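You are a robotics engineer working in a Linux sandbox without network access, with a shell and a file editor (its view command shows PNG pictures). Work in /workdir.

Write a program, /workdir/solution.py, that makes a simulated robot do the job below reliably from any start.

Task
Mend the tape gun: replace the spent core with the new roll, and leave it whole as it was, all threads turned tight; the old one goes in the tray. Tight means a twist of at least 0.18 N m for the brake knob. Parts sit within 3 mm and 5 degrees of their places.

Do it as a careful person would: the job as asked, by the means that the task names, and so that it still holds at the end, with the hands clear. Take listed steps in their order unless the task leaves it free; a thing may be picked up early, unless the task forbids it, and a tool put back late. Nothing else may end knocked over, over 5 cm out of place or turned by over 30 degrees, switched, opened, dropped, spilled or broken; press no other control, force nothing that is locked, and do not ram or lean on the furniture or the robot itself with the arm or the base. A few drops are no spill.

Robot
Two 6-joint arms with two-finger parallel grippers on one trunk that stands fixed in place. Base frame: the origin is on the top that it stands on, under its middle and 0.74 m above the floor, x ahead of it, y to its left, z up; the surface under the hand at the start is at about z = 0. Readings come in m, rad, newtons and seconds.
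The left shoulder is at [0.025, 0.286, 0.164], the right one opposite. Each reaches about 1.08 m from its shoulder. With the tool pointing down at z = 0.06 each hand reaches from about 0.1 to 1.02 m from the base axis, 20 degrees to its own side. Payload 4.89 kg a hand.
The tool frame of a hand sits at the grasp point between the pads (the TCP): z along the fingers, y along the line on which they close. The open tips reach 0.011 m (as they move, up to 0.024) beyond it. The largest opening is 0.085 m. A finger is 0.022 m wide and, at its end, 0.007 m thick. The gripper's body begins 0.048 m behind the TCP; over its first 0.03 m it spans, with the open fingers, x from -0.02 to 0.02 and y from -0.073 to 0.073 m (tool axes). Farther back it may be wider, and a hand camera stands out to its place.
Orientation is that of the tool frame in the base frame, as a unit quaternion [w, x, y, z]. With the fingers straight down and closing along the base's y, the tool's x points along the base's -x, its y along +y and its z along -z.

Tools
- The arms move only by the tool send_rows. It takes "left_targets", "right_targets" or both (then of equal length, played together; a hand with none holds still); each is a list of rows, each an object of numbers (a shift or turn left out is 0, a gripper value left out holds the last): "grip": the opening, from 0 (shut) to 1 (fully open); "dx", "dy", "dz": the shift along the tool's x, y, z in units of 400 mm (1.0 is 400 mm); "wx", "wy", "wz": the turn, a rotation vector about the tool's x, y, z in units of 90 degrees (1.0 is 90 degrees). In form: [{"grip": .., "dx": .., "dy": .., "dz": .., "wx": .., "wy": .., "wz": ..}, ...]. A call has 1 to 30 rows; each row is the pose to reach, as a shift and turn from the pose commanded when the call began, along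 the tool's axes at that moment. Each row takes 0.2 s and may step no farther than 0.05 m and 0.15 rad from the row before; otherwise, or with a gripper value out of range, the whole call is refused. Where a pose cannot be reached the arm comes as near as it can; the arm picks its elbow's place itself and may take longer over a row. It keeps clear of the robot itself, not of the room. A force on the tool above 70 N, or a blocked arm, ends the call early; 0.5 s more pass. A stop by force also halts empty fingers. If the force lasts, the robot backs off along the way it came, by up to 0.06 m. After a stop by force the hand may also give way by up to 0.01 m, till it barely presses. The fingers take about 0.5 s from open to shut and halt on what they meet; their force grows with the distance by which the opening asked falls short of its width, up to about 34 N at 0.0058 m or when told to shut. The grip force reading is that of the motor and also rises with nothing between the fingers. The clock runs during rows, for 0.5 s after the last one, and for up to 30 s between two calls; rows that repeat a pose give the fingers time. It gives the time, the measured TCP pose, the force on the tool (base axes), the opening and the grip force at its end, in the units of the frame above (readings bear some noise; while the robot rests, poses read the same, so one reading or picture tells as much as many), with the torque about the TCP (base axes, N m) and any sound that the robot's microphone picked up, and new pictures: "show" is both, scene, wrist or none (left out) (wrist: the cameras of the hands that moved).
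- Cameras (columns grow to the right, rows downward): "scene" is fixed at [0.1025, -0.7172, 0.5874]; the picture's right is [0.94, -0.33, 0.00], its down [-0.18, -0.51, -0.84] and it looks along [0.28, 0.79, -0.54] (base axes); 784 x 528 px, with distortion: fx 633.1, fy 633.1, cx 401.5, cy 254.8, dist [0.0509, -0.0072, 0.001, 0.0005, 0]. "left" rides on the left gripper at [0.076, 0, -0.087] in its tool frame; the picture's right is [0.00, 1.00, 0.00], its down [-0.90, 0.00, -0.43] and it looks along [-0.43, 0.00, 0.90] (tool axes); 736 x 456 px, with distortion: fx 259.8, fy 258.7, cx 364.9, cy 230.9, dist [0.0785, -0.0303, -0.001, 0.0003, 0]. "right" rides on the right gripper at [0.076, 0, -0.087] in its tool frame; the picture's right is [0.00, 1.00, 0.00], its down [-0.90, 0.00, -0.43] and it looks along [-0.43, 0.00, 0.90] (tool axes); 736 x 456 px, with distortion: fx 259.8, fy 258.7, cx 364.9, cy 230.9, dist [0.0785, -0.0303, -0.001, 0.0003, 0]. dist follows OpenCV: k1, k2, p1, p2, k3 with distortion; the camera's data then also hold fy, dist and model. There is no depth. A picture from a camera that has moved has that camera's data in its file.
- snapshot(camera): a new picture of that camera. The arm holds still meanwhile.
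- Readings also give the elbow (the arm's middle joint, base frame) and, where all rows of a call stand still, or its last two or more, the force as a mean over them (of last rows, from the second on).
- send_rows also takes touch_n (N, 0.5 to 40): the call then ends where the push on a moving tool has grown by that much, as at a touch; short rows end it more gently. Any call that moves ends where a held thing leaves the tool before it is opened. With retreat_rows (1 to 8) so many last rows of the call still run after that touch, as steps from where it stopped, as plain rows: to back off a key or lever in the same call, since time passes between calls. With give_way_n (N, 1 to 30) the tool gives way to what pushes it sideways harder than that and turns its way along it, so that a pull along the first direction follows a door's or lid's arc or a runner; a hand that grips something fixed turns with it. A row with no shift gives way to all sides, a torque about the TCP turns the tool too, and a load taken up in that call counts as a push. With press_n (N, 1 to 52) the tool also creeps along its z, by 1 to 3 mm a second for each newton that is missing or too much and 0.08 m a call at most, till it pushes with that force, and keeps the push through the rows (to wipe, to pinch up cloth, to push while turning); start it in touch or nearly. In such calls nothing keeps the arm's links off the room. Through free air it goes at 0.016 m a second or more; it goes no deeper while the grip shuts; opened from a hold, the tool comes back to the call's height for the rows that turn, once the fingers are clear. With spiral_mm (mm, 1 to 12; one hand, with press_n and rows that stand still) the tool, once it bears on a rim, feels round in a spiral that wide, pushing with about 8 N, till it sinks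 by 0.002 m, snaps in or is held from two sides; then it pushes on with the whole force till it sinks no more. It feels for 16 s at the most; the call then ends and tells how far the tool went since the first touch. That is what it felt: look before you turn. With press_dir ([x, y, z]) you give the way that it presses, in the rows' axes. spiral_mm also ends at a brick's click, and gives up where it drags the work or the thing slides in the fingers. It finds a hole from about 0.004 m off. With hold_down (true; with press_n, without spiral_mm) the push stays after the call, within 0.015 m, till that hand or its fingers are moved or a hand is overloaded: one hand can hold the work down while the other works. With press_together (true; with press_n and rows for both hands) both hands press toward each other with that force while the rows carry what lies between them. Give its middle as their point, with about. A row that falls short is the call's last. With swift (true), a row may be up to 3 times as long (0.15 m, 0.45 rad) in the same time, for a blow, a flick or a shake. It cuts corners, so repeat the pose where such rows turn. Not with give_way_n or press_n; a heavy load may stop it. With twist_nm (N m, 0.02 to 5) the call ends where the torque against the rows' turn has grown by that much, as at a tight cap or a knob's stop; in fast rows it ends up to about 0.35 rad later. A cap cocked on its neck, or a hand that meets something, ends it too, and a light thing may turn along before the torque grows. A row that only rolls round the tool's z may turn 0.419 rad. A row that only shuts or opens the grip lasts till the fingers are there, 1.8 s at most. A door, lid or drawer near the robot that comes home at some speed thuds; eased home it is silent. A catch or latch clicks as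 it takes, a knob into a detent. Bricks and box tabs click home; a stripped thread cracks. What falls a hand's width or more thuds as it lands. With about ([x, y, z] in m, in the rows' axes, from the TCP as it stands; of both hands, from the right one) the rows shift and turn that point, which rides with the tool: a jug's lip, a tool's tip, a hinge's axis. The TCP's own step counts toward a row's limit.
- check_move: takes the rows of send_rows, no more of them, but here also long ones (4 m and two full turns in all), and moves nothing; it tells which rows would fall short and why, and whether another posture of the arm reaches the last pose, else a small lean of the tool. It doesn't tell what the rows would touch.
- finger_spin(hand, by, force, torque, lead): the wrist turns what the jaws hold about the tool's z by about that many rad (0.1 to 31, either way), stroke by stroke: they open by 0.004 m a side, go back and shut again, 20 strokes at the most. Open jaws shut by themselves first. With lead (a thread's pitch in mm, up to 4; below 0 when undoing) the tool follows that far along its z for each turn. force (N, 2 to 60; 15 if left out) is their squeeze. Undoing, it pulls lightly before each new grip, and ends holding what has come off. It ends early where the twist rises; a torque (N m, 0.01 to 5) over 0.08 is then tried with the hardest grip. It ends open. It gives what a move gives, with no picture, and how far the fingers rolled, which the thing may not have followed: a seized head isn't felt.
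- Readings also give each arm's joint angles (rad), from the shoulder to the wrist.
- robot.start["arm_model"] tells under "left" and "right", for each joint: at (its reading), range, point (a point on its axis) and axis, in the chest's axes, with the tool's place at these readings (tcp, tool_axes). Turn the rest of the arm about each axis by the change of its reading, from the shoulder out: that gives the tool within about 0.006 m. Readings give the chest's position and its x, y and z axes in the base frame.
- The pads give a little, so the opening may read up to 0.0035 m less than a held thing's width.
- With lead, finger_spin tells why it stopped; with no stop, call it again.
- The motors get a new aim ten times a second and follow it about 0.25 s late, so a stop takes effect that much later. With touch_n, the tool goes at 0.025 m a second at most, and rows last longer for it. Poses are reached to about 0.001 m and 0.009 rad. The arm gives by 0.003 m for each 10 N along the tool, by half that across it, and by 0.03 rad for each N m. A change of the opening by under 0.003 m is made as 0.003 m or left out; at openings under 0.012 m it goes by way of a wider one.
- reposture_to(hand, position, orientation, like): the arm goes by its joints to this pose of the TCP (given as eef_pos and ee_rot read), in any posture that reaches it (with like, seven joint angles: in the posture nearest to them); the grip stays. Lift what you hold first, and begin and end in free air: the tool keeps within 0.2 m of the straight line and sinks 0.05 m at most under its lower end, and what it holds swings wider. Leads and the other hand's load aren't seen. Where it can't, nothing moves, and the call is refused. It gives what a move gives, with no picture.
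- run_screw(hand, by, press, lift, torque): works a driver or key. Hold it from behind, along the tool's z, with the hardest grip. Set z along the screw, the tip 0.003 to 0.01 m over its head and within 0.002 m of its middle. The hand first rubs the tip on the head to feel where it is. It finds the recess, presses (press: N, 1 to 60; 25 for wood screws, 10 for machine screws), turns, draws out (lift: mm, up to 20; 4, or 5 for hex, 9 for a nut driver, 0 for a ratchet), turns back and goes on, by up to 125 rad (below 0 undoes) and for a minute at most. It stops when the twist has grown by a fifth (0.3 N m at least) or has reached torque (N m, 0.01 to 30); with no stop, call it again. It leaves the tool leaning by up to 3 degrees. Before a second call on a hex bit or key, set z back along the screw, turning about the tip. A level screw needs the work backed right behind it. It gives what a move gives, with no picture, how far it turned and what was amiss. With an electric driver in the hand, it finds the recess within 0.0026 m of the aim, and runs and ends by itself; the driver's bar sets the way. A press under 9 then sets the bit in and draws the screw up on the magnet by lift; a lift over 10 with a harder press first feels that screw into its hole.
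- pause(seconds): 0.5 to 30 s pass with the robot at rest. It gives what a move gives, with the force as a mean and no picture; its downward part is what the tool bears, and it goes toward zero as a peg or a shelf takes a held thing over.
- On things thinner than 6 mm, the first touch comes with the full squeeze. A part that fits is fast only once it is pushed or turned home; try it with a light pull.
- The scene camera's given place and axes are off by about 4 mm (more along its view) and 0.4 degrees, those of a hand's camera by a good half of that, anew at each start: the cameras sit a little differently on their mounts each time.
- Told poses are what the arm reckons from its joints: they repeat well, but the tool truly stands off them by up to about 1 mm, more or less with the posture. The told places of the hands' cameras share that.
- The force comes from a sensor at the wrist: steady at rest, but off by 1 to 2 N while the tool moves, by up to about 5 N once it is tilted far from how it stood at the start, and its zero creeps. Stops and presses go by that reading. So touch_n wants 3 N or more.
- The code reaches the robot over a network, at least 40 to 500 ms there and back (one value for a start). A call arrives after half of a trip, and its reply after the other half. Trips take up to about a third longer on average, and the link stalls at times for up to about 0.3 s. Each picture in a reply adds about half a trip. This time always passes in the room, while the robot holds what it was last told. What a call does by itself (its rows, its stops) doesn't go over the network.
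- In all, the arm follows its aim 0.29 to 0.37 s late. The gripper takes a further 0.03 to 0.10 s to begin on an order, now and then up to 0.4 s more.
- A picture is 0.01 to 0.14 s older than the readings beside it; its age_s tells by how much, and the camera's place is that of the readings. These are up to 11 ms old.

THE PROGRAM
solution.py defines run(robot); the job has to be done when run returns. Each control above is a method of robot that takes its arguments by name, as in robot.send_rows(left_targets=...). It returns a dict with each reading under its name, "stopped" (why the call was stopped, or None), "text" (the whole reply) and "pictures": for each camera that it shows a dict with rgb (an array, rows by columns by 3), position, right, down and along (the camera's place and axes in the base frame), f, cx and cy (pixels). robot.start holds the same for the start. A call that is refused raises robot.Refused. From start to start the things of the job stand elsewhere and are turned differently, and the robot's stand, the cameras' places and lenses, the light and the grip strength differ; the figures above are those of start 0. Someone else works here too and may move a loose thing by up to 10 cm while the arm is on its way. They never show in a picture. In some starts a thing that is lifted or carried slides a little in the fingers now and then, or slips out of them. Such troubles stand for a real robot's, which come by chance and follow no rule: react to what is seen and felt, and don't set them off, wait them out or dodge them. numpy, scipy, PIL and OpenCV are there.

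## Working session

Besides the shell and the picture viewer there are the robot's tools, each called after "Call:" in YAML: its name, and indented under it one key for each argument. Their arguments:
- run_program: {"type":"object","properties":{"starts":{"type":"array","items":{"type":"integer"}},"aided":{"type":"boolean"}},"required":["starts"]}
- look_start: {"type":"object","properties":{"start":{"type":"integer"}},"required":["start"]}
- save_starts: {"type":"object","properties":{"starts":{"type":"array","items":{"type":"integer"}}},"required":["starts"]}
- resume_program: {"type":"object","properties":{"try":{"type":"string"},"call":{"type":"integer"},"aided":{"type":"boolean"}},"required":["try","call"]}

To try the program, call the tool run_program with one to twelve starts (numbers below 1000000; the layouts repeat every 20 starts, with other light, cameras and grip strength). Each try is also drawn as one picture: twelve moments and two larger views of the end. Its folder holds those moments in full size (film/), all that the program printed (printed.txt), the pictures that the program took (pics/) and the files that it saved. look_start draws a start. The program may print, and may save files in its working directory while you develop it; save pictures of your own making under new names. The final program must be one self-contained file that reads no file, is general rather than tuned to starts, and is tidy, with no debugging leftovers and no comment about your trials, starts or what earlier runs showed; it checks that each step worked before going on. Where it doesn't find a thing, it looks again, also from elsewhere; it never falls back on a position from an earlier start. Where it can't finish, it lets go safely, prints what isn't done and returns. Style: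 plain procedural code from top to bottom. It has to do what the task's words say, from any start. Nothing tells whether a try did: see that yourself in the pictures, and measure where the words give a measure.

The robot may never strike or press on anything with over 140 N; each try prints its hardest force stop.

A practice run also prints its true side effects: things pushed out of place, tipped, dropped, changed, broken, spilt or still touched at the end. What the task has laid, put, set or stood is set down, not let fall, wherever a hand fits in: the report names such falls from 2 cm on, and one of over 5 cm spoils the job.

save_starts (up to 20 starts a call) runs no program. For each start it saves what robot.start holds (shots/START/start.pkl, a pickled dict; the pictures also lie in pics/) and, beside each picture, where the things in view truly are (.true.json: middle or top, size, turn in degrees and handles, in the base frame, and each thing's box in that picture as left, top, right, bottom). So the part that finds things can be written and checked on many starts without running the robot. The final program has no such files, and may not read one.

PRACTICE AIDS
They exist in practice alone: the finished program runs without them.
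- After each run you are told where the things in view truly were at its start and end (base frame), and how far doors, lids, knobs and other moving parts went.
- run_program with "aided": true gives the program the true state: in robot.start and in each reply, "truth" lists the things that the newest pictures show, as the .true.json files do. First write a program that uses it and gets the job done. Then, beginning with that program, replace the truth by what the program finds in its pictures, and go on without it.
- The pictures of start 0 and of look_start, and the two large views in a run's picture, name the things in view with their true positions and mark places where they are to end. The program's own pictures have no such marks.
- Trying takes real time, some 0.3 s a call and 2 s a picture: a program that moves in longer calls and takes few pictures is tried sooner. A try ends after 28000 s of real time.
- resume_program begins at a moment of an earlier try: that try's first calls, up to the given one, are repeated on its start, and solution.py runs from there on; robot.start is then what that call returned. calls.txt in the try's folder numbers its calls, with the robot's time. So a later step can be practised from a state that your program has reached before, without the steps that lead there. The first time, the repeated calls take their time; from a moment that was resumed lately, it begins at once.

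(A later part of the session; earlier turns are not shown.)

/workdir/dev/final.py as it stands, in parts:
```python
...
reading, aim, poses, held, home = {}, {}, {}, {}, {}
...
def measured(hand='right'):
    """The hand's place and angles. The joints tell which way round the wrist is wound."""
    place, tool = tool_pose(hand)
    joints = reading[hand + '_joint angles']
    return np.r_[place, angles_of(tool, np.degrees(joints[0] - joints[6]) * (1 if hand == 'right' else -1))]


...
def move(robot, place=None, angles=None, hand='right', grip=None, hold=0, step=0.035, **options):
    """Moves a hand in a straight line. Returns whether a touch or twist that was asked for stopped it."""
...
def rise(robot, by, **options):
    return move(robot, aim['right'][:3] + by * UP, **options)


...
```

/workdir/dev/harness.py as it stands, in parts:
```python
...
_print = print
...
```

```bash
cd /workdir; sed -n 760,1091p dev/final.py
```

```text
    if tilt(turn) > 30:
        ways += [(SLANT, 1, 0.06)] + [(SLANT, -1, 0.06 if spec['wall'] else 0.2)] * (part != 'disc')
    for slant, end, cost in ways:
        upright = orientation([0, *lean_to(end * turn[:, 2])]) @ DOWN
        share = slant / SLANT
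        x, z = share * np.array(spec['aslant']) + [0, (1 - share) * (spec['depth'] + 0.009 * share)]
        for side in (1, -1) if spec['wall'] and not laid_out(part) else (1,):
            for yaw in wanted_yaw() + np.arange(0, 360, 10):
                tool, offset = upright @ orientation(pitched(yaw, slant)), np.array([x, side * spec['wall'], z])
                yield (middle - tool @ offset, angles_of(tool), cost,
                       offset, tool.T @ (upright if spec['wall'] else turn))


def pick(robot, part):
    """Grasps a part, after a last look at it from just above."""
    middle, turn = poses[part]
    place, angles, _, offset, turned = roomiest(robot, part, grasps(part), wanted_yaw())
    inward = orientation(angles)[:, 2]
    travel(robot, place - 0.035 * inward, angles, grip=PARTS[part]['opening'])
    now, _, shown = near([look(robot)], EDGES[part], middle, turn, reach=0.006)
    if shown < 0.8 * SEEN:
        raise Mishap(f'the {part} is no longer where it was')
    if tilt(turn) < 30:
        place = place + (now - middle) * (0.5 if np.linalg.norm(now - middle) < 0.002 else 1)
    align(robot, place - 0.035 * inward, angles)
    move(robot, place, touch_n=5)
    short = (place - tool_pose()[0]) @ inward
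    if short > 0.006:
        raise Mishap(f'the fingers met something on the way to the {part}')
    shut(robot, part)
    held.update(part=part, middle=offset + [0, 0, short], turn=turned)


def has_slid(robot):
    """Looks at how the held part sits in the fingers now. One that is nearly out of them has to be taken anew."""
    part, views = held['part'], [look(robot)]
    place, tool = tool_pose()
    middle, turn = place + tool @ held['middle'], tool @ DOWN
    turns = [turn @ Rot.from_euler('y', angle, degrees=True).as_matrix() for angle in range(-30, 31, 3)]
    now, turned, shown = search(views, EDGES[part], *lattice(middle, (0.014, 0, 0.014), 0.002, turns, turn),
                                np.array([1, 0.3, 1, 0, 1, 0]), 0.002)[0]
    if shown < SEEN and PARTS[part]['wall']:
        turns = [turn @ orientation([0, x, y]) @ DOWN for x in range(-24, 25, 6) for y in range(-24, 25, 6)]
        lower = lattice(middle - 0.012 * UP, (0.012, 0.012, 0.016), 0.004, turns)
        now, turned, shown = search(views, EDGES[part], *lower, TUMBLES, 0.004)[0]
    shift = (now - middle) @ tool
    most_shift, most_turn = (0.01, 12) if part == 'knob' else (0.0035, 3.5)
    slid = (abs(shift @ [0.8, 0, 0.6]) > 0.0022 or np.linalg.norm(shift) > most_shift
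            or tilt(turn.T @ turned) > most_turn)
    if slid and shown > SEEN:
        held.update(middle=(now - place) @ tool, turn=tool.T @ turned)
        if shift[2] > 0.012:
            raise Mishap(f'the {part} hangs by the very fingertips')
    return slid


def bring(robot, foot, above, wanted):
    """Carries the held part to so far above a place for its foot. Returns the tool's pose for that place.

    The part ends upright. If the hand has it by its underside, it ends on its side, with its top within reach."""
    spec, up = PARTS[held['part']], held['turn'][:, 2]
    middle, yaws = foot + spec['half'] * UP, wanted + np.arange(-360, 361, 10)
    if up[2] > 0:
        middle, yaws = foot + spec['radius'] * UP, yaws[np.abs(yaws - 35) > 60]
        up = (up[2] * up - UP) / np.hypot(*up[:2])
    turns = [[yaw, *-lean_to(orientation([yaw, 0, 0]) @ up)] for yaw in yaws]
    choices = [(middle - orientation(angles) @ held['middle'], angles, 0) for angles in turns]
    place, angles, _ = roomiest(robot, held['part'], choices, wanted)
    travel(robot, place + above * UP, angles)
    return place, angles


def set_down(robot, spot):
    """Lowers the held part until it stands at a spot, and lets go. A spot where that fails is shunned from then on."""
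    part = held['part']
    shunned.append(spot)
    place, _ = bring(robot, spot, 0.052, aim['right'][3])
    if not (move(robot, place + 0.008 * UP, touch_n=4) or move(robot, place - 0.014 * UP, step=0.002, touch_n=4)):
        raise Mishap(f'nothing took the weight of the {part}')
    if tool_pose()[0][2] > place[2] + 0.016:
        raise Mishap(f'something is in the way of the {part}')
    shunned.pop()
    let_go(robot)
    rise(robot, 0.035)


def ease_back(robot):
    """The left hand slides the gun back to where it stood at first."""
    (hub, turn), (first_hub, first_turn) = poses['gun'], home['gun']
    back = first_turn @ turn.T
    angles = pitched(aim['left'][3] + heading(back), -12)
    if not move(robot, first_hub + back @ (aim['left'][:3] - hub), angles, 'left', step=0.003, touch_n=10):
        note_stand('gun', first_hub, first_turn)


def hold_gun(robot):
    """The left hand takes the gun by its handle and holds it at its first place."""
    if aim['left'][2] > 0.06:
        place, yaw = handle(), (heading(poses['gun'][1]) - 69 + 90) % 180 - 90
        move(robot, place + [0, 0.12, 0.18], [yaw, 0, 0], 'left', grip=0.75)
        move(robot, place + spun(yaw) @ [-0.02, 0, 0.08], pitched(yaw, -12), 'left')
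        stopped = move(robot, place, hand='left', touch_n=6)
        move(robot, hand='left', grip=0.75 if stopped else 0)
        if not 0.025 < reading['left_grip_width'] < 0.048:
            raise Mishap('the left hand did not get hold of the gun')
        ease_back(robot)


def free_gun(robot):
    """The left hand lets go and withdraws to the side."""
    if aim['left'][1] < 0.5:
        move(robot, hand='left', grip=0.75)
        move(robot, [aim['left'][0] - 0.02, aim['left'][1], max(aim['left'][2], 0.16)], hand='left')
        move(robot, [0.36, 0.62, 0.34], [0, 0, 0], 'left')


# ---------------------------------------------------------------- the steps of the job

def pull_holds(robot, by, rest):
    """Lifts the gripped knob a little and tells whether the thread holds it back."""
    rise(robot, by, hold=4)
    return reading['right_wrist_force'][2] < rest - 2.5


def unscrew(robot):
    """Turns the knob off its thread, stroke by stroke, and ends holding it."""
    hold_gun(robot)
    find(robot, 'knob')
    middle = poses['knob'][0].copy()
    travel(robot, middle + 0.045 * UP, [183, 0, 0], grip=0.5)
    for _ in range(14):
        place = middle + PARTS['knob']['depth'] * UP
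        move(robot, hold=3)
        rest = reading['right_wrist_force'][2]
        move(robot, angles=[-105, *aim['right'][4:]])
        align(robot, [*place[:2], aim['right'][2]], [-105, 0, 0])
        if move(robot, place, touch_n=8):
            raise Mishap('the fingers met something on the way to the knob')
        shut(robot, 'knob')
        move(robot, place + PITCH * 0.8 * UP, [183, *aim['right'][4:]])
        middle[2] = min(middle[2] + PITCH * 0.8, seat('knob')[2] + 0.0075)
        poses['knob'] = middle.copy(), LEVEL
        if middle[2] > seat('knob')[2] + 0.0045:
            held.update(part='knob', middle=PARTS['knob']['depth'] * UP, turn=DOWN)
            if not pull_holds(robot, 0.003, rest) and not pull_holds(robot, 0.004, rest):
                return
            move(robot, middle + PARTS['knob']['depth'] * UP)
        let_go(robot)
    raise Mishap('the knob does not come off')


def lay_out(robot, part):
    """Leaves a part that has just been measured standing upright on the board. Turning it over takes two goes."""
    for _ in range(3):
        if laid_out(part):
            return
        if part == 'knob' and on_spindle(part):
            unscrew(robot)
        else:
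            free_gun(robot)
            pick(robot, part)
        set_down(robot, free_spot())
        free_gun(robot)
        find(robot, part)
    if not laid_out(part):
        raise Mishap(f'the {part} does not stand upright on the board')


def take_off(robot, part):
    find(robot, part)
    lay_out(robot, part)


def in_tray():
    middle, turn = poses['tray']
    offset = (poses['core'][0] - middle) @ turn
    return (np.abs(offset[:2]) < 0.032).all() and offset[2] < 0.041 and tilt(poses['core'][1]) < 5


def discard_core(robot):
    """Stands the spent core in the tray."""
    find_stand(robot, 'tray')
    find(robot, 'core')
    if tilt(poses['core'][1]) > 30:
        lay_out(robot, 'core')
    if not in_tray():
        pick(robot, 'core')
        set_down(robot, poses['tray'][0] + 0.013 * UP)
        find(robot, 'core', find_stand(robot, 'tray'))
    if not in_tray():
        raise Mishap('the core does not stand in the tray')


def slip_on(robot, part, rim):
    """Lowers the held part over the spindle, feeling for the way where it bears on a rim so far above its seat."""
    foot, above = seat(part) - PARTS[part]['half'] * UP, rim + PARTS[part]['sag']
    place, angles = bring(robot, foot, above, wanted_yaw())
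    if has_slid(robot):
        place, angles = bring(robot, foot, above, wanted_yaw())
    align(robot, place + (rim + 0.008) * UP, angles)
    for attempt in range(3):
        if attempt == 2:
            move(robot, hold=3, press_n=6, spiral_mm=5)
        move(robot, [*aim['right'][:2], place[2] - 0.006], touch_n=5)
        if tool_pose()[0][2] < place[2] + 0.008:
            let_go(robot)
            rise(robot, 0.035)
            return
    raise Mishap(f'the {part} does not go on')


def put_on(robot, part, rim):
    """Seats the roll or the disc on the gun."""
    find(robot, part)
    if not seated(part):
        lay_out(robot, part)
        find_stand(robot, 'gun')
        pick(robot, part)
        slip_on(robot, part, rim)
        find(robot, part)
    if not seated(part):
        raise Mishap(f'the {part} does not sit in its place')


def start_knob(robot):
    """Fetches the knob and sets it on the tip of the spindle."""
    lay_out(robot, 'knob')
    hold_gun(robot)
    find_stand(robot, 'gun')
    pick(robot, 'knob')
    place = seat('knob') + held['middle'][2] * UP
    travel(robot, place + 0.019 * UP, [183, 0, 0])
    if has_slid(robot):
        raise Mishap('the knob slid in the fingers')
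    align(robot, place + 0.019 * UP, [183, 0, 0])
    move(robot, place + 0.003 * UP, touch_n=4)
    move(robot, angles=[-105, *aim['right'][4:]], press_n=4, twist_nm=0.12)
    if tool_pose()[0][2] > place[2] + 0.0095:
        move(robot, hold=3, press_n=5, spiral_mm=4)
    if tool_pose()[0][2] > place[2] + 0.0105:
        raise Mishap('the knob does not go on the spindle')
    let_go(robot)


def screw_on(robot):
    """Screws the knob down until it bears on the disc, then tightens it."""
    find(robot, 'knob')
    if on_spindle('knob'):
        hold_gun(robot)
    else:
        start_knob(robot)
    find(robot, 'knob')
    if not on_spindle('knob'):
        raise Mishap('the knob is not on the spindle')
    middle = poses['knob'][0].copy()
    travel(robot, middle + 0.04 * UP, [183, 0, 0], grip=0.5)
    for _ in range(12):
        align(robot, [*middle[:2], aim['right'][2]], [183, 0, 0])
        move(robot, middle + PARTS['knob']['depth'] * UP, touch_n=8)
        shut(robot, 'knob')
        bears = move(robot, angles=[-105, *aim['right'][4:]], press_n=3, twist_nm=0.12)
        let_go(robot)
        if bears:
            break
        middle[2] = max(middle[2] - PITCH * 0.8, seat('knob')[2])
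        move(robot, angles=[183, *aim['right'][4:]])
    else:
        raise Mishap('the knob does not come to bear')
    for torque in TIGHT:
        align(robot, [*middle[:2], seat('knob')[2] + PARTS['knob']['depth']], [110, 0, 0])
        reading.update(robot.finger_spin(hand='right', by=4., force=20, torque=torque, lead=1000 * PITCH))
        aim['right'] = measured()
        tight = 'torque asked for' in reading['text']
        if tight:
            break
    poses['knob'] = np.array([*middle[:2], seat('knob')[2]]), LEVEL
    find(robot, 'knob')
    if not (tight and seated('knob')):
        raise Mishap('the knob is not tight on its seat')
    ease_back(robot)
    free_gun(robot)


def back_off(robot):
    """Puts down what the right hand holds, and takes both hands away from the work."""
    for _ in range(3):
        try:
            if held:
                set_down(robot, free_spot())
        except Mishap as mishap:
            print(f'While putting a part down, {mishap}.')
    let_go(robot)
    try:
        move(robot, [*aim['right'][:2], max(aim['right'][2], 0.22)])
    finally:
        free_gun(robot)


def get_ready(robot):
    """Raises both hands and takes the left one out of the way."""
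    for hand in aim:
        move(robot, [*aim[hand][:2], 0.38], hand=hand)
    free_gun(robot)


def run(robot):
    reading.update(robot.start)
    aim.update(left=measured('left'), right=measured('right'))
    steps = [('raise the hands', get_ready),
             ('find the things', survey),
             ('take the knob off', take_off, 'knob'),
             ('take the disc off', take_off, 'disc'),
             ('put the spent core in the tray', discard_core),
             ('put the new roll on', put_on, 'roll', 0.048),
             ('put the disc back', put_on, 'disc', 0.029),
             ('screw the knob back tight', screw_on)]
    failures = 0
    while steps and failures < TRIES:
        name, step, *details = steps[0]
        try:
            if failures:
                back_off(robot)
            step(robot, *details)
            steps, failures = steps[1:], 0
        except (Mishap, robot.Refused, ValueError) as mishap:
            print(f'Trying to {name}: {mishap}.')
            failures += 1
    try:
        back_off(robot)
    except (Mishap, robot.Refused, ValueError) as mishap:
        print(f'While withdrawing: {mishap}.')
    print('Not done: ' + '; '.join(step[0] for step in steps) + '.' if steps else 'The tape gun is reloaded.')
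```

```bash
cd /workdir; cat dev/harness.py dev/build.sh dev/mkres.py dev/sm.sh dev/ed.py; ls runs | tail -30
```

```text
# ======== development harness (not part of the program)
import json, time, traceback
np.set_printoptions(precision=4, suppress=True, linewidth=200)
_N = {'call': 0, 'pic': 0, 'depth': 0}; _TR = {}
def _log(*a):
    with open('log.txt', 'a') as f: print(' ' * _N['depth'] + ' '.join(str(x) for x in a), file=f)
def _f(x, k=1000, d=1): return '[' + ' '.join(f'{v * k:.{d}f}' for v in np.ravel(x)) + ']'
_NAME = {'knob': 'brake knob', 'disc': 'keeper disc', 'core': 'spent core', 'roll': 'new roll', 'gun': 'green tape gun', 'tray': 'tray'}
def _tr(p):
    t = _TR.get(_NAME.get(p))
    return f"TRUE {_f(t['centre'], d=0)} y{t['yaw']:.0f} t{t['tilt']}" if t else ''
class _Spy:
    def __init__(self, robot): self.robot = robot; self.start = robot.start; self.Refused = robot.Refused
    def __getattr__(self, name):
        def call(**kw):
            r = getattr(self.robot, name)(**kw); _N['call'] += 1
            if name == 'check_move':
                if 'every row' not in r['text']: _log('. check', r['text'][:100])
                return r
            reading.update(r)
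            for t in r.get('truth') or []: _TR[t['name']] = t
            if name == 'snapshot':
                pic = r['pictures'][kw['camera']]; _N['pic'] += 1; n = f"v{_N['pic']:03d}"
                cv2.imwrite(n + '.png', pic['rgb'][..., ::-1])
                d = {k: (v.tolist() if hasattr(v, 'tolist') else v) for k, v in pic.items() if k != 'rgb'}
                d.update(tcp=tool_pose()[0].tolist(), tool=tool_pose()[1].tolist(), width=reading['right_grip_width'], truth=r.get('truth'), mount=mount.tolist(),
                         poses={k: [v[0].tolist(), v[1].tolist()] for k, v in poses.items()})
                json.dump(d, open(n + '.json', 'w')); _log(f'. #{_N["call"]} snap {n}')
                return r
            h = 'left' if 'left_targets' in kw else 'right'; m = measured(h)
            opts = {k: v for k, v in kw.items() if 'targets' not in k}
            extra = ' | '.join(l for l in r['text'].split('\n') if not l.startswith(('left_', 'right_', 'chest', 'clock', 'left joints', 'right joints')))
            _log(f". #{_N['call']} {r['clock']:.0f}s {h[0]} {_f(m[:3])} {_f(m[3:], 1)} F{_f(r[h + '_wrist_force'], 1)} T{_f(r[h + '_wrist_torque'], 1, 2)} w{r[h + '_grip_width'] * 1000:.1f}", opts or '', extra[:260].replace('the force on the tool changed by as much as was asked', 'TOUCH'))
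            return r
        return call
def _wrap(name, after=None):
    f = globals()[name]
    def g(*a, **k):
        tag = name + '(' + ','.join(x for x in a if isinstance(x, str)) + ')'
        if not after: _log('>', tag); _N['depth'] += 1
        t = time.process_time()
        try: r = f(*a, **k)
        finally:
            if not after: _N['depth'] -= 1
        if after: _log('=', tag, after(r, *a), f'{time.process_time() - t:.1f}cpu' if time.process_time() - t > 1.5 else '')
        return r
    globals()[name] = g
def _p(r): return f'{_f(r[0])} h{heading(r[1]):.1f} t{tilt(r[1]):.1f}' + (f' q{r[2]:.2f}' if len(r) > 2 else '')
def _which(e): return next((k for k, v in EDGES.items() if v is e), '?')
for _n in 'survey unscrew take_off confirm lay_out discard_core slip_on put_on start_knob screw_on back_off pick set_down hunt turn_over'.split():
    if _n in globals(): _wrap(_n)
_wrap('search', lambda r, v, e, *a: f'{_which(e)} {_p(r[0])} {_tr(_which(e).split()[0])}')
_wrap('near', lambda r, v, e, *a: f'{_which(e)} {_p(r)}')
_wrap('measure', lambda r, v, p, *a: f'{_p(r)} {_tr(p)}')
_wrap('calibrate', lambda r, *a: f'{_p(r)} {_f(mount)} {_tr("knob")}')
_wrap('has_slid', lambda r, *a: f'{r} expected {_p(poses[held["part"]])}')
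_wrap('stands_at', lambda r, v, n, *a: f'{r} {_p(poses[n])}')
_wrap('roomiest', lambda r, *a: f'{_f(r[0])} {_f(r[1], 1)} {r[2]}')
_wrap('candidates', lambda r, *a: ' ; '.join(_p(x) for x in r))
_wrap('free_spot', lambda r, *a: _f(r))
_print = print
def print(*a, **k):
    if not k: _log('!!', *a)
    _print(*a, **k)
_run = run
def run(robot):
    try: _run(_Spy(robot))
    except Exception: _log(traceback.format_exc()); _print('CRASH', traceback.format_exc()[-200:])
#!/bin/bash
cd /workdir/dev; cat final.py harness.py "$@" > ../solution.py; python -c "import sys; sys.path.insert(0,'/workdir'); import solution" && echo built
"""usage: mkres.py run_dir vNNN first_step_index 'pre code'  -> x8.py"""
import sys, json, glob
d=json.load(open(f'{sys.argv[1]}/{sys.argv[2]}.json'))
first=None
for f in sorted(glob.glob(f'{sys.argv[1]}/v*.json')):
    p=json.load(open(f))['poses']
    if 'knob' in p: first=p['gun']; break
src=open('final.py').read()
run=src[src.index('def run(robot):'):]
run=run.replace('def run(robot):','def _run2(robot):').replace("    failures = 0\n    while","    steps = [('pre', _pre)] * (not _DONE) + steps[%s:]\n    failures = 0\n    while"%sys.argv[3],1)
pre='\n'.join('    '+l for l in sys.argv[4].split('\n'))
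open('x8.py','w').write(f'''

_DONE = []
def _pre(robot):
    if _DONE: return
    _DONE.append(1)
    mount[:] = {d['mount']}
    poses.update({{k: (np.array(v[0]), np.array(v[1])) for k, v in {d['poses']}.items()}})
    home['gun'] = tuple(np.array(x) for x in {first})
{pre}
{run}
_run = _run2
''')
#!/bin/bash
# short summary of runs
for d in "$@"; do echo "== $d"; grep -E "!!|has_slid\(\) True|spiral|rolled|Trace|Error|hunt" $d/log.txt | sed -E 's/ +\. (#[0-9]+) ([0-9]+s).*(spiral_mm|rolled)/ \1 \3/; s/the twist at the wrist rose to the torque asked for/OK/; s/; the commanded pose.*//' | cut -c1-170; done
import re
class Ed:
    def __init__(self, f='/workdir/dev/final.py'): self.f=f; self.s=open(f).read()
    def rep(self,a,b,n=1):
        assert self.s.count(a)==n,(self.s.count(a),a)
        self.s=self.s.replace(a,b)
    def func(self,name,new):
        s=self.s
        m=re.search(r'^def '+name+r'\(.*?(?=^def |^# -----|\Z)',s,re.S|re.M)
        assert m,name
        self.s=(s[:m.start()]+(new.strip('\n')+'\n\n\n' if new.strip() else '')+s[m.end():]).rstrip('\n')+'\n'
    def save(self): open(self.f,'w').write(self.s)
032_start504
032_start505
032_start506
032_start507
032_start508
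032_start509
032_start510
032_start511
032_start512
032_start513
032_start514
032_start515
033_start513
034_start513
035_start513
036_start513
037_start513
038_start513
039_start600
039_start601
039_start602
039_start603
039_start604
039_start605
039_start606
039_start613
039_start616
039_start617
039_start618
039_start619
```

```bash
cd /workdir; grep -n "" runs/039_start601/log.txt | sed -n '/discard_core/,$p' | head -90 | cut -c1-260; grep -h "mean" runs/039_start600/log.txt | head -3 | cut -c1-300
```

```text
215:> discard_core()
216: . #144 251s r [355.6 280.0 134.7] [-0.2 -0.3 0.0] F[-0.5 0.0 -0.5] T[-0.02 -0.09 -0.03] w68.1  
217: . #145 snap v018
218: . #146 253s r [355.9 279.9 134.6] [79.9 0.1 -0.1] F[-0.3 -0.4 0.4] T[0.05 -0.05 -0.02] w68.1  
219: . #147 snap v019
220: = search() tray [352.6 289.9 -0.0] h89.6 t0.0 q0.59  
221: = stands_at(tray) True [352.6 289.9 -0.0] h89.6 t0.0 
222: > confirm(core)
223:  . #148 256s r [407.7 21.8 134.6] [79.8 0.1 -0.1] F[-0.3 0.4 0.0] T[-0.06 -0.06 -0.02] w68.1  
224:  . #149 snap v020
225:  . #150 259s r [408.2 21.7 134.5] [-0.3 -0.2 -0.1] F[0.1 0.4 -0.1] T[-0.06 0.00 -0.02] w68.1  
226:  . #151 snap v021
227:  = near() core [407.1 22.3 39.5] h-0.0 t0.0 q0.82 
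228:  = near() core [404.6 19.3 44.5] h0.0 t0.0 q0.56 
229:  = near() core [408.0 23.8 34.5] h-0.0 t0.0 q0.67 
230:  = measure(core) [406.3 22.1 39.7] h-0.0 t3.0 q0.83  
231:  = search() gun with knob [406.7 20.9 -0.0] h80.4 t0.0 q0.38  
232:  = search() gun with disc [406.2 20.7 -0.0] h80.4 t0.0 q0.39  
233:  = search() gun with core [407.4 22.2 -0.0] h80.8 t0.0 q0.72  
234:  = search() gun bare [407.8 22.2 -0.0] h80.8 t0.0 q0.51  
235:  = stands_at(gun) True [407.4 22.2 -0.0] h80.8 t0.0 
236: > pick(core)
237:  = roomiest(core) [447.8 15.8 71.7] [80.8 -0.3 3.0] 0.0 
238:  . #153 263s r [450.1 16.3 134.9] [80.7 -0.5 3.0] F[-0.8 0.3 -0.5] T[-0.05 -0.11 -0.03] w21.2  
239:  . #154 265s r [450.1 16.2 106.6] [80.5 -0.5 3.0] F[-0.4 0.1 0.3] T[-0.02 -0.08 -0.02] w21.2  
240:  . #155 snap v022
241:  = near() core [407.3 22.6 39.7] h-0.0 t3.0 q0.68 
242:  . #156 266s r [450.1 16.2 106.7] [80.5 -0.5 3.0] F[-0.5 -0.1 0.5] T[0.01 -0.10 -0.01] w21.2  
243:  . #157 268s r [448.7 16.1 71.5] [80.5 -0.5 3.0] F[-0.9 0.3 0.2] T[-0.06 -0.14 -0.02] w21.2 {'touch_n': 5} 
244:  . #158 270s r [448.7 16.1 71.7] [80.7 -0.5 2.9] F[-0.3 -0.6 0.2] T[0.00 -0.14 0.00] w5.5  
245: > set_down()
246:  = roomiest(core) [392.4 283.4 70.9] [80.8 -0.0 -0.0] 0 
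247:  . #160 272s r [448.0 16.1 166.1] [80.7 -0.4 2.6] F[-0.3 0.0 -4.0] T[-0.14 -0.39 -0.03] w6.0  
248:  . #161 275s r [393.3 283.6 165.6] [80.8 -0.3 -0.1] F[0.0 -0.7 -3.9] T[-0.09 -0.43 0.03] w7.6  
249:  . #162 276s r [393.4 283.4 122.8] [80.7 -0.2 0.0] F[-0.3 -0.3 -2.7] T[-0.03 -0.34 -0.01] w6.4  
250:  . #163 278s r [393.6 283.6 107.0] [80.7 -0.0 0.6] F[-0.8 0.0 -1.4] T[0.04 -0.11 -0.02] w5.5 {'touch_n': 4} stopped in row 2 (right hand): TOUCH; the commanded pose now lies on the row's line, as far along as the tool got
251:!! Trying to put the spent core in the tray: something is in the way of the core.
252:> back_off()
253: = free_spot() [297.4 -212.8 9.0] 
254: > set_down()
255:  = roomiest(core) [337.2 -219.3 66.9] [80.7 -0.0 -0.0] 0 
256:  . #165 280s r [393.1 283.3 146.0] [80.6 -0.3 -0.1] F[0.0 -0.7 -4.4] T[-0.07 -0.44 -0.03] w6.4  
257:  . #166 284s r [335.9 -219.3 145.4] [80.8 0.0 -0.7] F[-0.3 0.6 -3.3] T[-0.21 -0.38 -0.02] w6.4  
258:  . #167 285s r [336.3 -219.4 117.9] [80.8 0.1 -0.7] F[-0.1 0.3 -2.8] T[-0.17 -0.35 -0.01] w6.4  
259:  . #168 288s r [337.1 -219.6 84.2] [80.8 0.3 -0.0] F[0.1 0.0 -0.2] T[-0.01 0.01 -0.04] w5.5 {'touch_n': 4} stopped in row 2 (right hand): TOUCH; the commanded pose now lies on the row's line, as far along as the tool got
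260: !! While putting a part down, something is in the way of the core.
261: = free_spot() [382.4 -182.8 9.0] 
262: > set_down()
263:  = roomiest(core) [422.2 -189.3 66.9] [80.8 -0.0 -0.0] 0 
264:  . #170 290s r [422.0 -188.8 118.5] [80.4 -0.3 -0.4] F[-0.6 -0.4 0.4] T[-0.02 -0.08 0.01] w5.5  
265:  . #171 291s r [422.0 -189.0 117.7] [80.3 -0.1 -0.4] F[-1.0 0.2 0.4] T[-0.02 -0.12 -0.04] w5.5 {'touch_n': 4} stopped in row 1 (right hand): TOUCH; the commanded pose now lies on the row's line, as far along as the tool got
266: !! While putting a part down, something is in the way of the core.
267: = free_spot() [247.4 -277.8 9.0] 
268: > set_down()
269:  = roomiest(core) [287.1 -284.6 66.9] [80.3 -0.0 -0.0] 0 
270:  . #173 293s r [287.1 -284.8 118.2] [80.7 -0.3 -0.2] F[0.5 0.0 -0.2] T[0.02 -0.02 -0.03] w5.5  
271:  . #174 294s r [287.5 -285.2 117.5] [80.8 -0.3 -0.2] F[0.2 0.2 0.5] T[0.00 -0.06 -0.03] w5.5 {'touch_n': 4} stopped in row 1 (right hand): TOUCH; the commanded pose now lies on the row's line, as far along as the tool got
272: !! While putting a part down, something is in the way of the core.
273: . #175 295s r [287.4 -285.2 117.4] [80.8 -0.3 -0.2] F[-0.4 0.1 -0.4] T[-0.02 -0.06 -0.04] w17.9  
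274: . #176 297s r [287.5 -285.1 219.7] [80.8 -0.3 -0.2] F[0.0 -0.1 -0.6] T[0.01 0.00 -0.05] w17.9  
275:> discard_core()
276: . #177 301s r [355.5 270.5 138.0] [79.8 0.2 0.1] F[-0.1 -0.2 0.0] T[0.02 -0.02 -0.02] w68.1  
277: . #178 302s r [355.6 289.6 136.7] [79.8 0.2 0.1] F[0.1 -0.6 0.4] T[0.08 0.01 -0.01] w68.1  
278: . #179 304s r [355.7 289.7 135.8] [79.8 0.2 0.1] F[0.2 -0.4 0.3] T[0.05 0.01 -0.01] w68.1  
279: . #180 snap v023
280: . #181 306s r [355.7 289.7 135.7] [-0.2 0.1 -0.1] F[-0.3 -0.4 -0.1] T[0.06 -0.06 -0.03] w68.1  
281: . #182 snap v024
282: = search() tray [352.6 290.9 -0.0] h90.0 t0.0 q0.62  
283: = stands_at(tray) True [352.6 290.9 -0.0] h90.0 t0.0 
284: > confirm(core)
285:  . #183 308s r [355.6 270.8 136.5] [-0.1 0.1 -0.1] F[-0.1 0.1 -0.1] T[-0.01 -0.02 -0.02] w68.1  
286:  . #184 312s r [247.2 -278.5 136.2] [-0.1 0.2 -0.1] F[-0.1 0.2 0.0] T[-0.03 -0.02 -0.03] w68.1  
287:  . #185 313s r [247.2 -278.5 135.5] [-0.1 0.1 -0.1] F[-0.2 0.4 -0.1] T[-0.06 -0.03 -0.03] w68.1  
288:  . #186 snap v025
289:  . #187 316s r [247.9 -278.8 136.4] [79.7 0.2 0.1] F[0.1 0.0 -0.3] T[-0.01 0.01 -0.03] w68.1  
290:  . #188 317s r [247.9 -278.9 135.0] [79.6 0.3 0.2] F[-0.2 -0.3 0.0] T[0.04 -0.03 -0.02] w68.1  
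291:  . #189 snap v026
292:  = near() core [244.2 -292.0 83.5] h-0.0 t0.3 q0.22 
293:  = near() core [239.7 -289.8 88.4] h-0.0 t0.3 q0.21 
294:  = near() core [248.8 -291.4 78.5] h-0.0 t0.3 q0.33 
295:  = measure(core) [249.2 -291.8 78.7] h0.0 t2.8 q0.37  
296: > hunt(core)
297:  . #190 321s r [249.8 -278.8 220.2] [-0.1 0.0 20.2] F[0.0 0.5 -1.3] T[-0.05 0.03 -0.03] w85.1  
298:  . #191 snap v027
299:  . #192 323s r [274.9 -350.5 219.8] [-0.1 0.1 20.2] F[-0.3 1.6 -0.8] T[-0.21 -0.02 0.02] w85.1  
300:  . #193 324s r [274.1 -368.5 219.9] [-0.1 0.0 20.2] F[0.2 1.4 -0.6] T[-0.19 0.03 0.01] w85.1  
301:  . #194 snap v028
302:  . #195 326s r [277.5 -278.7 220.1] [-0.1 0.0 20.2] F[-0.5 0.4 -0.6] T[-0.04 -0.06 -0.03] w85.1  
303:  . #196 snap v029
304:  . #197 328s r [249.8 -188.6 220.6] [-0.1 -0.1 20.2] F[-0.3 0.4 -0.3] T[-0.04 -0.05 -0.04] w85.1  
```

```bash
cd /workdir; for s in 600 602 603; do grep -A12 -E "> pick\((roll|core|disc)\)" runs/039_start$s/log.txt | grep -E "pick|#" | grep -v snap | cut -c1-150 | head -40; done; cat runs/039_start600/calls.txt | head -20
```

```text
  > pick(disc)
   . #121 266s r [408.4 -29.9 135.2] [81.2 0.1 0.1] F[0.2 -0.3 0.1] T[0.04 0.03 0.03] w46.8  
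   . #122 268s r [408.5 -30.0 127.6] [81.2 0.1 0.1] F[0.0 0.0 0.1] T[0.00 -0.01 0.03] w46.8  
   . #124 270s r [408.6 -30.0 127.7] [81.2 0.1 0.1] F[0.0 -0.1 0.2] T[0.01 0.00 0.03] w46.8  
   . #125 272s r [408.1 -28.5 126.7] [81.2 0.1 0.1] F[0.1 0.1 0.2] T[0.00 0.00 0.03] w46.8  
   . #126 275s r [408.3 -28.6 92.1] [81.2 0.1 0.1] F[0.0 -0.1 0.2] T[0.02 0.00 0.03] w46.8 {'touch_n': 5} 
   . #127 276s r [408.3 -28.6 91.9] [81.2 -0.0 -0.3] F[0.1 0.0 0.2] T[-0.01 -0.01 0.03] w26.0  
 > pick(core)
  . #150 318s r [448.8 -36.7 134.6] [80.8 -0.1 0.2] F[-0.3 0.1 0.2] T[-0.04 -0.04 0.03] w21.1  
  . #151 320s r [448.2 -35.9 108.2] [80.8 -0.1 0.2] F[0.2 0.2 0.2] T[-0.02 0.01 0.01] w21.1  
  . #153 322s r [448.2 -36.0 108.2] [80.8 -0.1 0.2] F[0.3 0.2 0.3] T[-0.01 0.03 0.02] w21.1  
  . #154 325s r [448.4 -35.8 73.1] [80.8 -0.1 0.2] F[0.3 0.2 0.5] T[-0.02 0.04 0.03] w21.1 {'touch_n': 5} 
  . #155 326s r [448.4 -35.8 73.2] [80.8 -0.1 0.2] F[0.1 0.2 0.5] T[-0.03 0.02 0.03] w5.6  
  . #157 330s r [448.0 -36.2 166.8] [80.8 -0.1 0.2] F[-0.3 -0.3 -0.4] T[0.05 -0.05 0.01] w5.2  
  . #158 332s r [393.5 233.1 166.6] [80.8 -0.1 0.2] F[-0.2 -0.3 0.0] T[0.05 -0.06 0.01] w5.6  
 > pick(roll)
  . #178 371s r [305.9 -275.0 134.0] [81.9 0.2 0.1] F[0.2 0.6 0.1] T[-0.07 0.04 0.02] w34.0  
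  . #179 373s r [305.9 -275.5 97.0] [81.8 0.1 0.1] F[0.2 0.0 0.2] T[0.01 0.01 0.02] w34.0  
  . #181 375s r [305.9 -275.5 97.0] [81.9 0.1 0.1] F[0.0 0.1 0.2] T[0.00 -0.01 0.03] w34.0  
  . #182 377s r [304.0 -274.5 98.1] [81.2 0.1 0.1] F[0.2 0.1 0.1] T[0.01 0.04 0.03] w34.0  
  . #183 379s r [304.1 -274.6 63.3] [81.2 0.1 0.1] F[0.3 -0.2 0.2] T[0.02 0.04 0.04] w34.0 {'touch_n': 5} 
  . #184 381s r [304.0 -274.5 63.4] [81.4 -0.1 -0.2] F[0.8 0.2 0.1] T[-0.10 0.16 0.01] w20.9  
  . #186 385s r [303.2 -274.6 191.2] [81.2 -0.0 -0.5] F[0.3 -0.3 -2.6] T[0.03 -0.06 0.00] w20.9  
 > pick(disc)
  . #209 426s r [282.7 -125.9 134.5] [81.0 0.4 0.0] F[0.4 0.2 -0.2] T[-0.02 0.03 0.02] w47.2  
  . #210 428s r [283.2 -125.5 72.5] [81.0 0.4 0.0] F[0.7 -0.4 0.2] T[0.04 0.10 0.04] w47.2  
  . #212 431s r [283.2 -125.5 72.6] [81.0 0.4 0.0] F[0.6 -0.4 0.2] T[0.06 0.08 0.03] w47.2  
  . #213 432s r [282.2 -125.0 72.5] [81.0 -0.3 -0.1] F[0.4 -0.5 0.2] T[0.08 0.05 0.03] w47.2  
  . #214 435s r [282.1 -125.2 37.8] [81.0 -0.3 -0.1] F[0.1 0.2 0.2] T[-0.01 0.02 0.04] w47.2 {'touch_n': 5} 
  . #215 437s r [282.3 -125.1 38.0] [81.0 -0.3 -0.1] F[0.3 0.4 0.2] T[-0.04 0.05 0.03] w26.0  
  . #217 440s r [282.6 -124.7 131.8] [81.0 -0.2 -0.1] F[0.4 -0.2 -0.8] T[0.05 0.05 0.00] w26.0  
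  > pick(disc)
   . #119 216s r [406.0 22.8 134.4] [79.8 0.0 0.2] F[0.2 -0.7 0.0] T[0.11 0.03 0.00] w46.7  
   . #120 217s r [406.2 22.8 127.5] [79.8 0.0 0.2] F[-0.3 -0.3 0.1] T[0.06 -0.04 0.02] w46.7  
   . #122 218s r [406.1 22.7 127.5] [79.8 0.0 0.2] F[-0.2 -0.3 0.4] T[0.07 -0.01 0.02] w46.7  
   . #123 221s r [406.1 22.8 92.2] [79.8 0.0 0.2] F[-0.1 0.5 -0.2] T[-0.05 -0.01 0.01] w46.7 {'touch_n': 5} 
   . #124 222s r [406.1 22.8 92.2] [79.8 0.0 0.2] F[-0.2 0.2 0.1] T[-0.04 -0.04 0.01] w25.9  
   . #126 224s r [406.2 22.2 132.1] [79.8 0.0 0.2] F[0.0 -0.1 -1.0] T[0.03 0.02 0.00] w25.9  
 > pick(core)
  . #148 256s r [445.5 14.8 134.8] [79.4 0.0 -0.0] F[-0.5 -0.2 -0.8] T[0.03 -0.06 0.01] w21.1  
  . #149 258s r [445.6 14.9 107.7] [79.4 0.0 -0.0] F[-0.2 -0.4 -0.3] T[0.06 -0.02 0.01] w21.1  
  . #151 259s r [445.5 14.8 107.8] [79.4 0.0 -0.0] F[-0.1 -0.2 -0.2] T[0.03 0.01 0.01] w21.1  
  . #152 260s r [445.7 15.0 108.7] [79.4 0.0 -0.0] F[-0.2 -0.4 0.2] T[0.06 -0.01 0.01] w21.1  
  . #153 263s r [445.7 14.9 73.7] [79.4 0.0 -0.0] F[-0.1 -0.1 -0.3] T[0.02 -0.03 0.00] w21.1 {'touch_n': 5} 
  . #154 264s r [445.7 14.7 73.7] [79.4 0.0 -0.0] F[0.5 -0.7 0.1] T[-0.05 0.01 0.05] w5.6  
  . #156 266s r [445.6 14.1 168.3] [79.4 0.0 -0.0] F[0.1 -0.2 -1.0] T[0.05 0.02 -0.01] w5.6  
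 > pick(roll)
  . #177 298s r [352.5 -202.6 134.9] [79.6 -0.2 -0.1] F[-0.4 0.4 -0.8] T[-0.04 -0.04 0.01] w33.9  
  . #178 300s r [352.3 -203.2 98.4] [79.6 -0.2 -0.1] F[0.0 0.3 -0.4] T[-0.03 0.00 0.02] w33.9  
  . #180 301s r [352.3 -203.2 98.5] [79.6 -0.2 -0.1] F[-0.2 0.0 -0.1] T[0.01 -0.03 0.02] w33.9  
  . #181 302s r [354.0 -202.2 97.7] [79.6 0.1 0.4] F[0.4 -0.1 -0.5] T[0.02 0.05 0.02] w33.9  
  . #182 305s r [353.4 -201.7 62.9] [79.6 0.1 0.4] F[0.3 -0.1 0.2] T[0.04 0.06 0.02] w33.9 {'touch_n': 5} 
  . #183 306s r [353.3 -201.7 63.0] [79.6 0.0 0.3] F[-0.2 0.4 0.0] T[0.00 -0.12 0.03] w20.8  
  . #185 309s r [353.5 -202.5 190.4] [79.6 0.0 0.2] F[-0.1 0.1 -3.0] T[-0.01 -0.12 0.00] w20.8  
 > pick(disc)
  . #208 341s r [239.7 -69.3 133.9] [80.5 0.3 -0.0] F[0.5 -0.3 -0.2] T[0.05 0.07 0.01] w46.4  
  . #209 342s r [240.2 -68.5 72.2] [80.5 0.3 -0.0] F[-0.4 -0.5 -0.4] T[0.09 -0.05 0.03] w46.4  
  . #211 344s r [240.2 -68.5 72.3] [80.5 0.3 -0.0] F[-0.3 -0.3 -0.1] T[0.06 -0.03 0.03] w46.4  
  . #212 345s r [240.8 -67.8 72.2] [80.2 -0.1 -0.2] F[-0.3 -0.1 -0.4] T[0.02 -0.04 0.03] w46.4  
  . #213 347s r [240.4 -68.3 37.5] [80.2 -0.1 -0.2] F[-0.4 0.1 0.1] T[-0.01 -0.05 0.02] w46.4 {'touch_n': 5} 
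  . #214 349s r [240.4 -68.3 37.5] [80.2 -0.1 -0.2] F[-0.4 0.2 -0.2] T[-0.01 -0.03 0.03] w25.9  
  . #216 352s r [240.5 -67.7 131.6] [80.2 -0.1 -0.2] F[-0.7 0.1 -0.6] T[0.00 -0.09 -0.01] w25.9  
  > pick(disc)
   . #119 203s r [408.9 21.1 134.7] [80.3 0.0 0.2] F[0.1 -0.2 -0.1] T[0.03 -0.01 0.00] w46.8  
   . #120 204s r [409.0 21.1 127.4] [80.3 0.0 0.2] F[0.3 -0.2 -0.1] T[0.02 0.02 0.01] w46.4  
   . #122 206s r [408.9 21.1 127.4] [80.3 0.0 0.2] F[0.4 -0.1 -0.2] T[0.02 0.04 0.02] w46.4  
   . #123 207s r [407.8 20.7 127.5] [80.8 0.1 0.2] F[0.5 0.1 -0.5] T[-0.01 0.05 0.03] w46.4  
   . #124 209s r [407.9 20.7 92.2] [80.8 0.1 0.2] F[0.3 0.1 -0.2] T[-0.01 0.03 0.01] w46.4 {'touch_n': 5} 
   . #125 210s r [407.8 20.7 92.2] [80.8 0.1 -0.2] F[0.6 0.3 0.1] T[-0.12 0.06 0.01] w26.1  
 > pick(core)
  . #149 241s r [448.3 13.8 134.4] [80.2 -0.4 0.3] F[0.4 -0.1 -0.5] T[0.00 0.04 0.01] w21.5  
  . #150 242s r [447.6 13.7 108.1] [80.2 -0.4 0.3] F[1.1 -0.4 -0.7] T[0.05 0.15 0.03] w21.5  
  . #152 243s r [447.6 13.7 108.2] [80.2 -0.4 0.3] F[1.0 -0.3 -0.5] T[0.03 0.13 0.02] w21.5  
  . #153 246s r [447.7 13.7 73.1] [80.2 -0.4 0.3] F[0.8 0.1 0.0] T[-0.02 0.10 0.02] w21.5 {'touch_n': 5} 
  . #154 247s r [447.6 13.7 73.0] [80.2 -0.4 0.3] F[1.3 0.2 -0.1] T[-0.02 0.15 0.01] w5.1  
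  . #156 249s r [447.8 14.3 167.3] [80.2 -0.3 0.2] F[0.3 -0.2 -0.8] T[0.02 0.03 0.00] w5.1  
  . #157 251s r [391.9 282.8 165.7] [80.2 -0.4 0.3] F[0.6 0.3 -0.3] T[-0.05 0.07 0.01] w5.1  
 > pick(roll)
  . #178 281s r [331.2 -270.4 133.5] [80.9 0.5 -0.4] F[0.7 0.2 -0.5] T[-0.02 0.10 0.01] w34.3  
  . #179 282s r [331.2 -270.3 96.7] [80.9 0.4 -0.3] F[0.9 0.3 0.3] T[-0.05 0.11 0.01] w34.3  
  . #181 283s r [331.3 -270.3 96.8] [80.9 0.5 -0.4] F[0.7 0.3 0.1] T[-0.04 0.09 0.01] w34.3  
  . #182 284s r [330.4 -269.5 97.8] [80.4 -0.4 -0.0] F[0.7 0.6 -0.9] T[-0.09 0.09 0.01] w34.3  
  . #183 286s r [330.7 -269.7 63.2] [80.4 -0.4 -0.0] F[0.1 0.3 -0.3] T[-0.04 0.01 0.01] w34.3 {'touch_n': 5} 
  . #184 288s r [330.4 -269.7 63.1] [80.4 -0.4 -0.0] F[-0.1 0.7 0.0] T[-0.11 -0.06 0.02] w20.7  
  . #186 290s r [330.0 -268.9 190.0] [80.4 -0.4 -0.2] F[0.6 0.3 -2.7] T[-0.07 -0.04 0.00] w20.7  
 > pick(disc)
  . #209 320s r [264.4 -76.2 134.7] [80.6 0.3 -0.2] F[0.8 0.3 -0.4] T[-0.04 0.11 0.00] w47.2  
  . #210 321s r [264.1 -75.8 72.4] [80.6 0.2 -0.1] F[1.0 0.5 -0.2] T[-0.09 0.13 0.01] w47.2  
  . #212 322s r [264.1 -75.9 72.5] [80.6 0.3 -0.2] F[1.0 0.4 0.1] T[-0.06 0.13 0.02] w47.2  
  . #213 324s r [264.4 -74.7 72.6] [81.1 0.0 0.3] F[0.1 0.5 0.5] T[-0.07 0.01 0.01] w47.2  
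  . #214 326s r [264.1 -74.8 38.4] [81.1 0.0 0.3] F[0.4 0.4 -0.3] T[-0.05 0.05 0.01] w47.2 {'touch_n': 5} 
  . #215 327s r [264.0 -74.8 38.3] [81.1 0.0 0.3] F[0.3 0.6 -0.2] T[-0.08 0.07 0.01] w26.1  
  . #217 330s r [264.4 -74.7 132.7] [81.1 0.0 0.3] F[1.2 0.3 -0.9] T[-0.04 0.17 0.01] w26.1  
1 1.8 s send_rows
2 3.4 s send_rows
3 5.0 s send_rows
4 6.4 s send_rows
5 10.3 s send_rows
6 12.7 s send_rows
7 13.3 s snapshot
8 16.8 s send_rows
9 17.3 s snapshot
10 23.3 s send_rows
11 23.8 s snapshot
12 26.4 s send_rows
13 26.9 s snapshot
14 29.6 s send_rows
15 30.1 s snapshot
16 32.8 s send_rows
17 33.4 s snapshot
18 38.1 s send_rows
19 38.7 s snapshot
20 41.4 s send_rows
```

```bash
cd /workdir; sed -n 145,162p runs/039_start601/calls.txt; cd dev; cp final.py final_v5.py
cat > /tmp/probe.py <<'EOF'


def _probe(robot):
    reading.update(robot.start)
    aim.update(left=measured('left'), right=measured('right'))
    for i in range(2):
        move(robot, hold=3)
        _print({k: v for k, v in reading.items() if 'force' in k or 'mean' in k})
    _print(reading['text'])
    for by in (0.004, 0.008, 0.018):
        rise(robot, by, hold=4)
        _print(by, {k: v for k, v in reading.items() if 'force' in k and 'left' not in k or 'mean' in k})
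    rise(robot, -0.03, hold=4)
    _print({k: v for k, v in reading.items() if 'force' in k and 'left' not in k or 'mean' in k})
_run = _probe
EOF
./build.sh /tmp/probe.py
```

```text
145 251.0 s snapshot
146 253.2 s send_rows
147 253.5 s snapshot
148 256.4 s send_rows
149 256.6 s snapshot
150 258.8 s send_rows
151 259.0 s snapshot
152 260.1 s check_move
153 263.4 s send_rows
154 264.6 s send_rows
155 264.9 s snapshot
156 266.2 s send_rows
157 268.5 s send_rows
158 269.8 s send_rows
159 270.0 s check_move
160 272.3 s send_rows
161 274.9 s send_rows
162 276.3 s send_rows
built
```

Call:
resume_program:
  try: "039_start601"
  call: 158

```text
start 601: the program ran to its end; ended at 280 s after 6 calls; force stops 0; side effects: reload core is still touched; picture: runs/040_start601/film.png
truly, at the start (base frame, m): new roll middle [0.399, -0.337, 0.033], turned 24.0 degrees; keeper disc middle [0.407, 0.02, 0.071], turned 80.0 degrees; brake knob middle [0.407, 0.02, 0.087], turned 80.0 degrees; spent core middle [0.407, 0.02, 0.04], turned 80.0 degrees; reload scrap top [0.352, 0.29, 0.013], turned -90.0 degrees; leaflet middle [0.603, 0.0, 0.142], turned -90.0 degrees; tape gun kit board middle [0.432, 0.0, 0.005], turned -90.0 degrees; tray middle [0.352, 0.29, 0.024], turned -90.0 degrees
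truly, at the end (base frame, m): new roll middle [0.399, -0.337, 0.033], turned 24.0 degrees; keeper disc middle [0.298, -0.08, 0.017], turned 81.0 degrees; brake knob middle [0.448, -0.08, 0.018], turned -161.0 degrees; spent core middle [0.408, 0.022, 0.043], turned 80.0 degrees; reload scrap top [0.352, 0.29, 0.013], turned -90.0 degrees; tape gun kit board middle [0.432, 0.0, 0.005], turned -90.0 degrees; green tape gun middle [0.335, 0.073, 0.05], turned 81.0 degrees; leaflet middle [0.603, 0.0, 0.142], turned -90.0 degrees; tray middle [0.352, 0.29, 0.024], turned -90.0 degrees
{'left_wrist_force': [0.9, -0.5, -0.2], 'left_mean force': [0.57, -0.13, -0.17], 'left_gripper_force': 0.1, 'right_wrist_force': [-0.6, -0.7, 1.0], 'right_mean force': [-0.39, -0.56, 0.61], 'right_gripper_force': 25.5}
{'left_wrist_force': [0.6, -0.1, -0.3], 'left_mean force': [0.51, -0.13, -0.14], 'left_gripper_force': 0.0, 'right_wrist_force': [-0.7, -0.6, 1.1], 'right_mean force': [-0.39, -0.56, 0.57], 'right_gripper_force': 25.8}
clock: 273.0
left_eef_pos: [0.3598, 0.6203, 0.3388]
left_ee_rot: [0.001, -0.003, 1.0, -0.002]
left_wrist_force: [0.6, -0.1, -0.3]
left_mean force: [0.51, -0.13, -0.14]
left_wrist_torque: [0.0, 0.09, -0.02]
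left_grip_width: 0.0644
left_gripper_force: 0.0
left_joint angles: [-0.972, -0.377, 0.0, 1.892, 1.513, 1.567, -0.967]
left_elbow: [-0.0219, 0.2872, 0.559]
right_eef_pos: [0.4487, 0.0159, 0.0716]
right_ee_rot: [-0.022, -0.647, 0.762, 0.013]
right_wrist_force: [-0.7, -0.6, 1.1]
right_mean force: [-0.39, -0.56, 0.57]
right_wrist_torque: [-0.02, -0.17, -0.01]
right_grip_width: 0.0055
right_gripper_force: 25.8
right_joint angles: [0.602, 0.403, 0.0, 1.817, 2.171, 1.55, -0.806]
right_elbow: [0.193, -0.3201, 0.5549]
right joints allow a turn about the tool's z of: [3.84, -2.094]
chest position: [0.0001, 0.0001, 0.1638]
chest axes: [[1.0, 0.0, 0.0], [0.0, 1.0, 0.0], [0.0, 0.0, 1.0]]
0.004 {'left_mean force': [0.53, -0.11, -0.14], 'right_wrist_force': [-0.4, -0.1, -2.3], 'right_mean force': [-0.28, 0.33, -2.23], 'right_gripper_force': 26.1}
0.008 {'left_mean force': [0.53, -0.08, -0.11], 'right_wrist_force': [0.2, -0.1, -3.1], 'right_mean force': [-0.16, -0.28, -3.21], 'right_gripper_force': 26.4}
0.018 {'left_mean force': [0.49, -0.07, -0.13], 'right_wrist_force': [-0.1, 0.1, -3.7], 'right_mean force': [-0.35, -0.03, -3.38], 'right_gripper_force': 26.0}
{'left_mean force': [0.48, -0.06, -0.13], 'right_wrist_force': [0.2, -0.3, 2.8], 'right_mean force': [-0.07, -0.34, 1.94], 'right_gripper_force': 26.3}
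```

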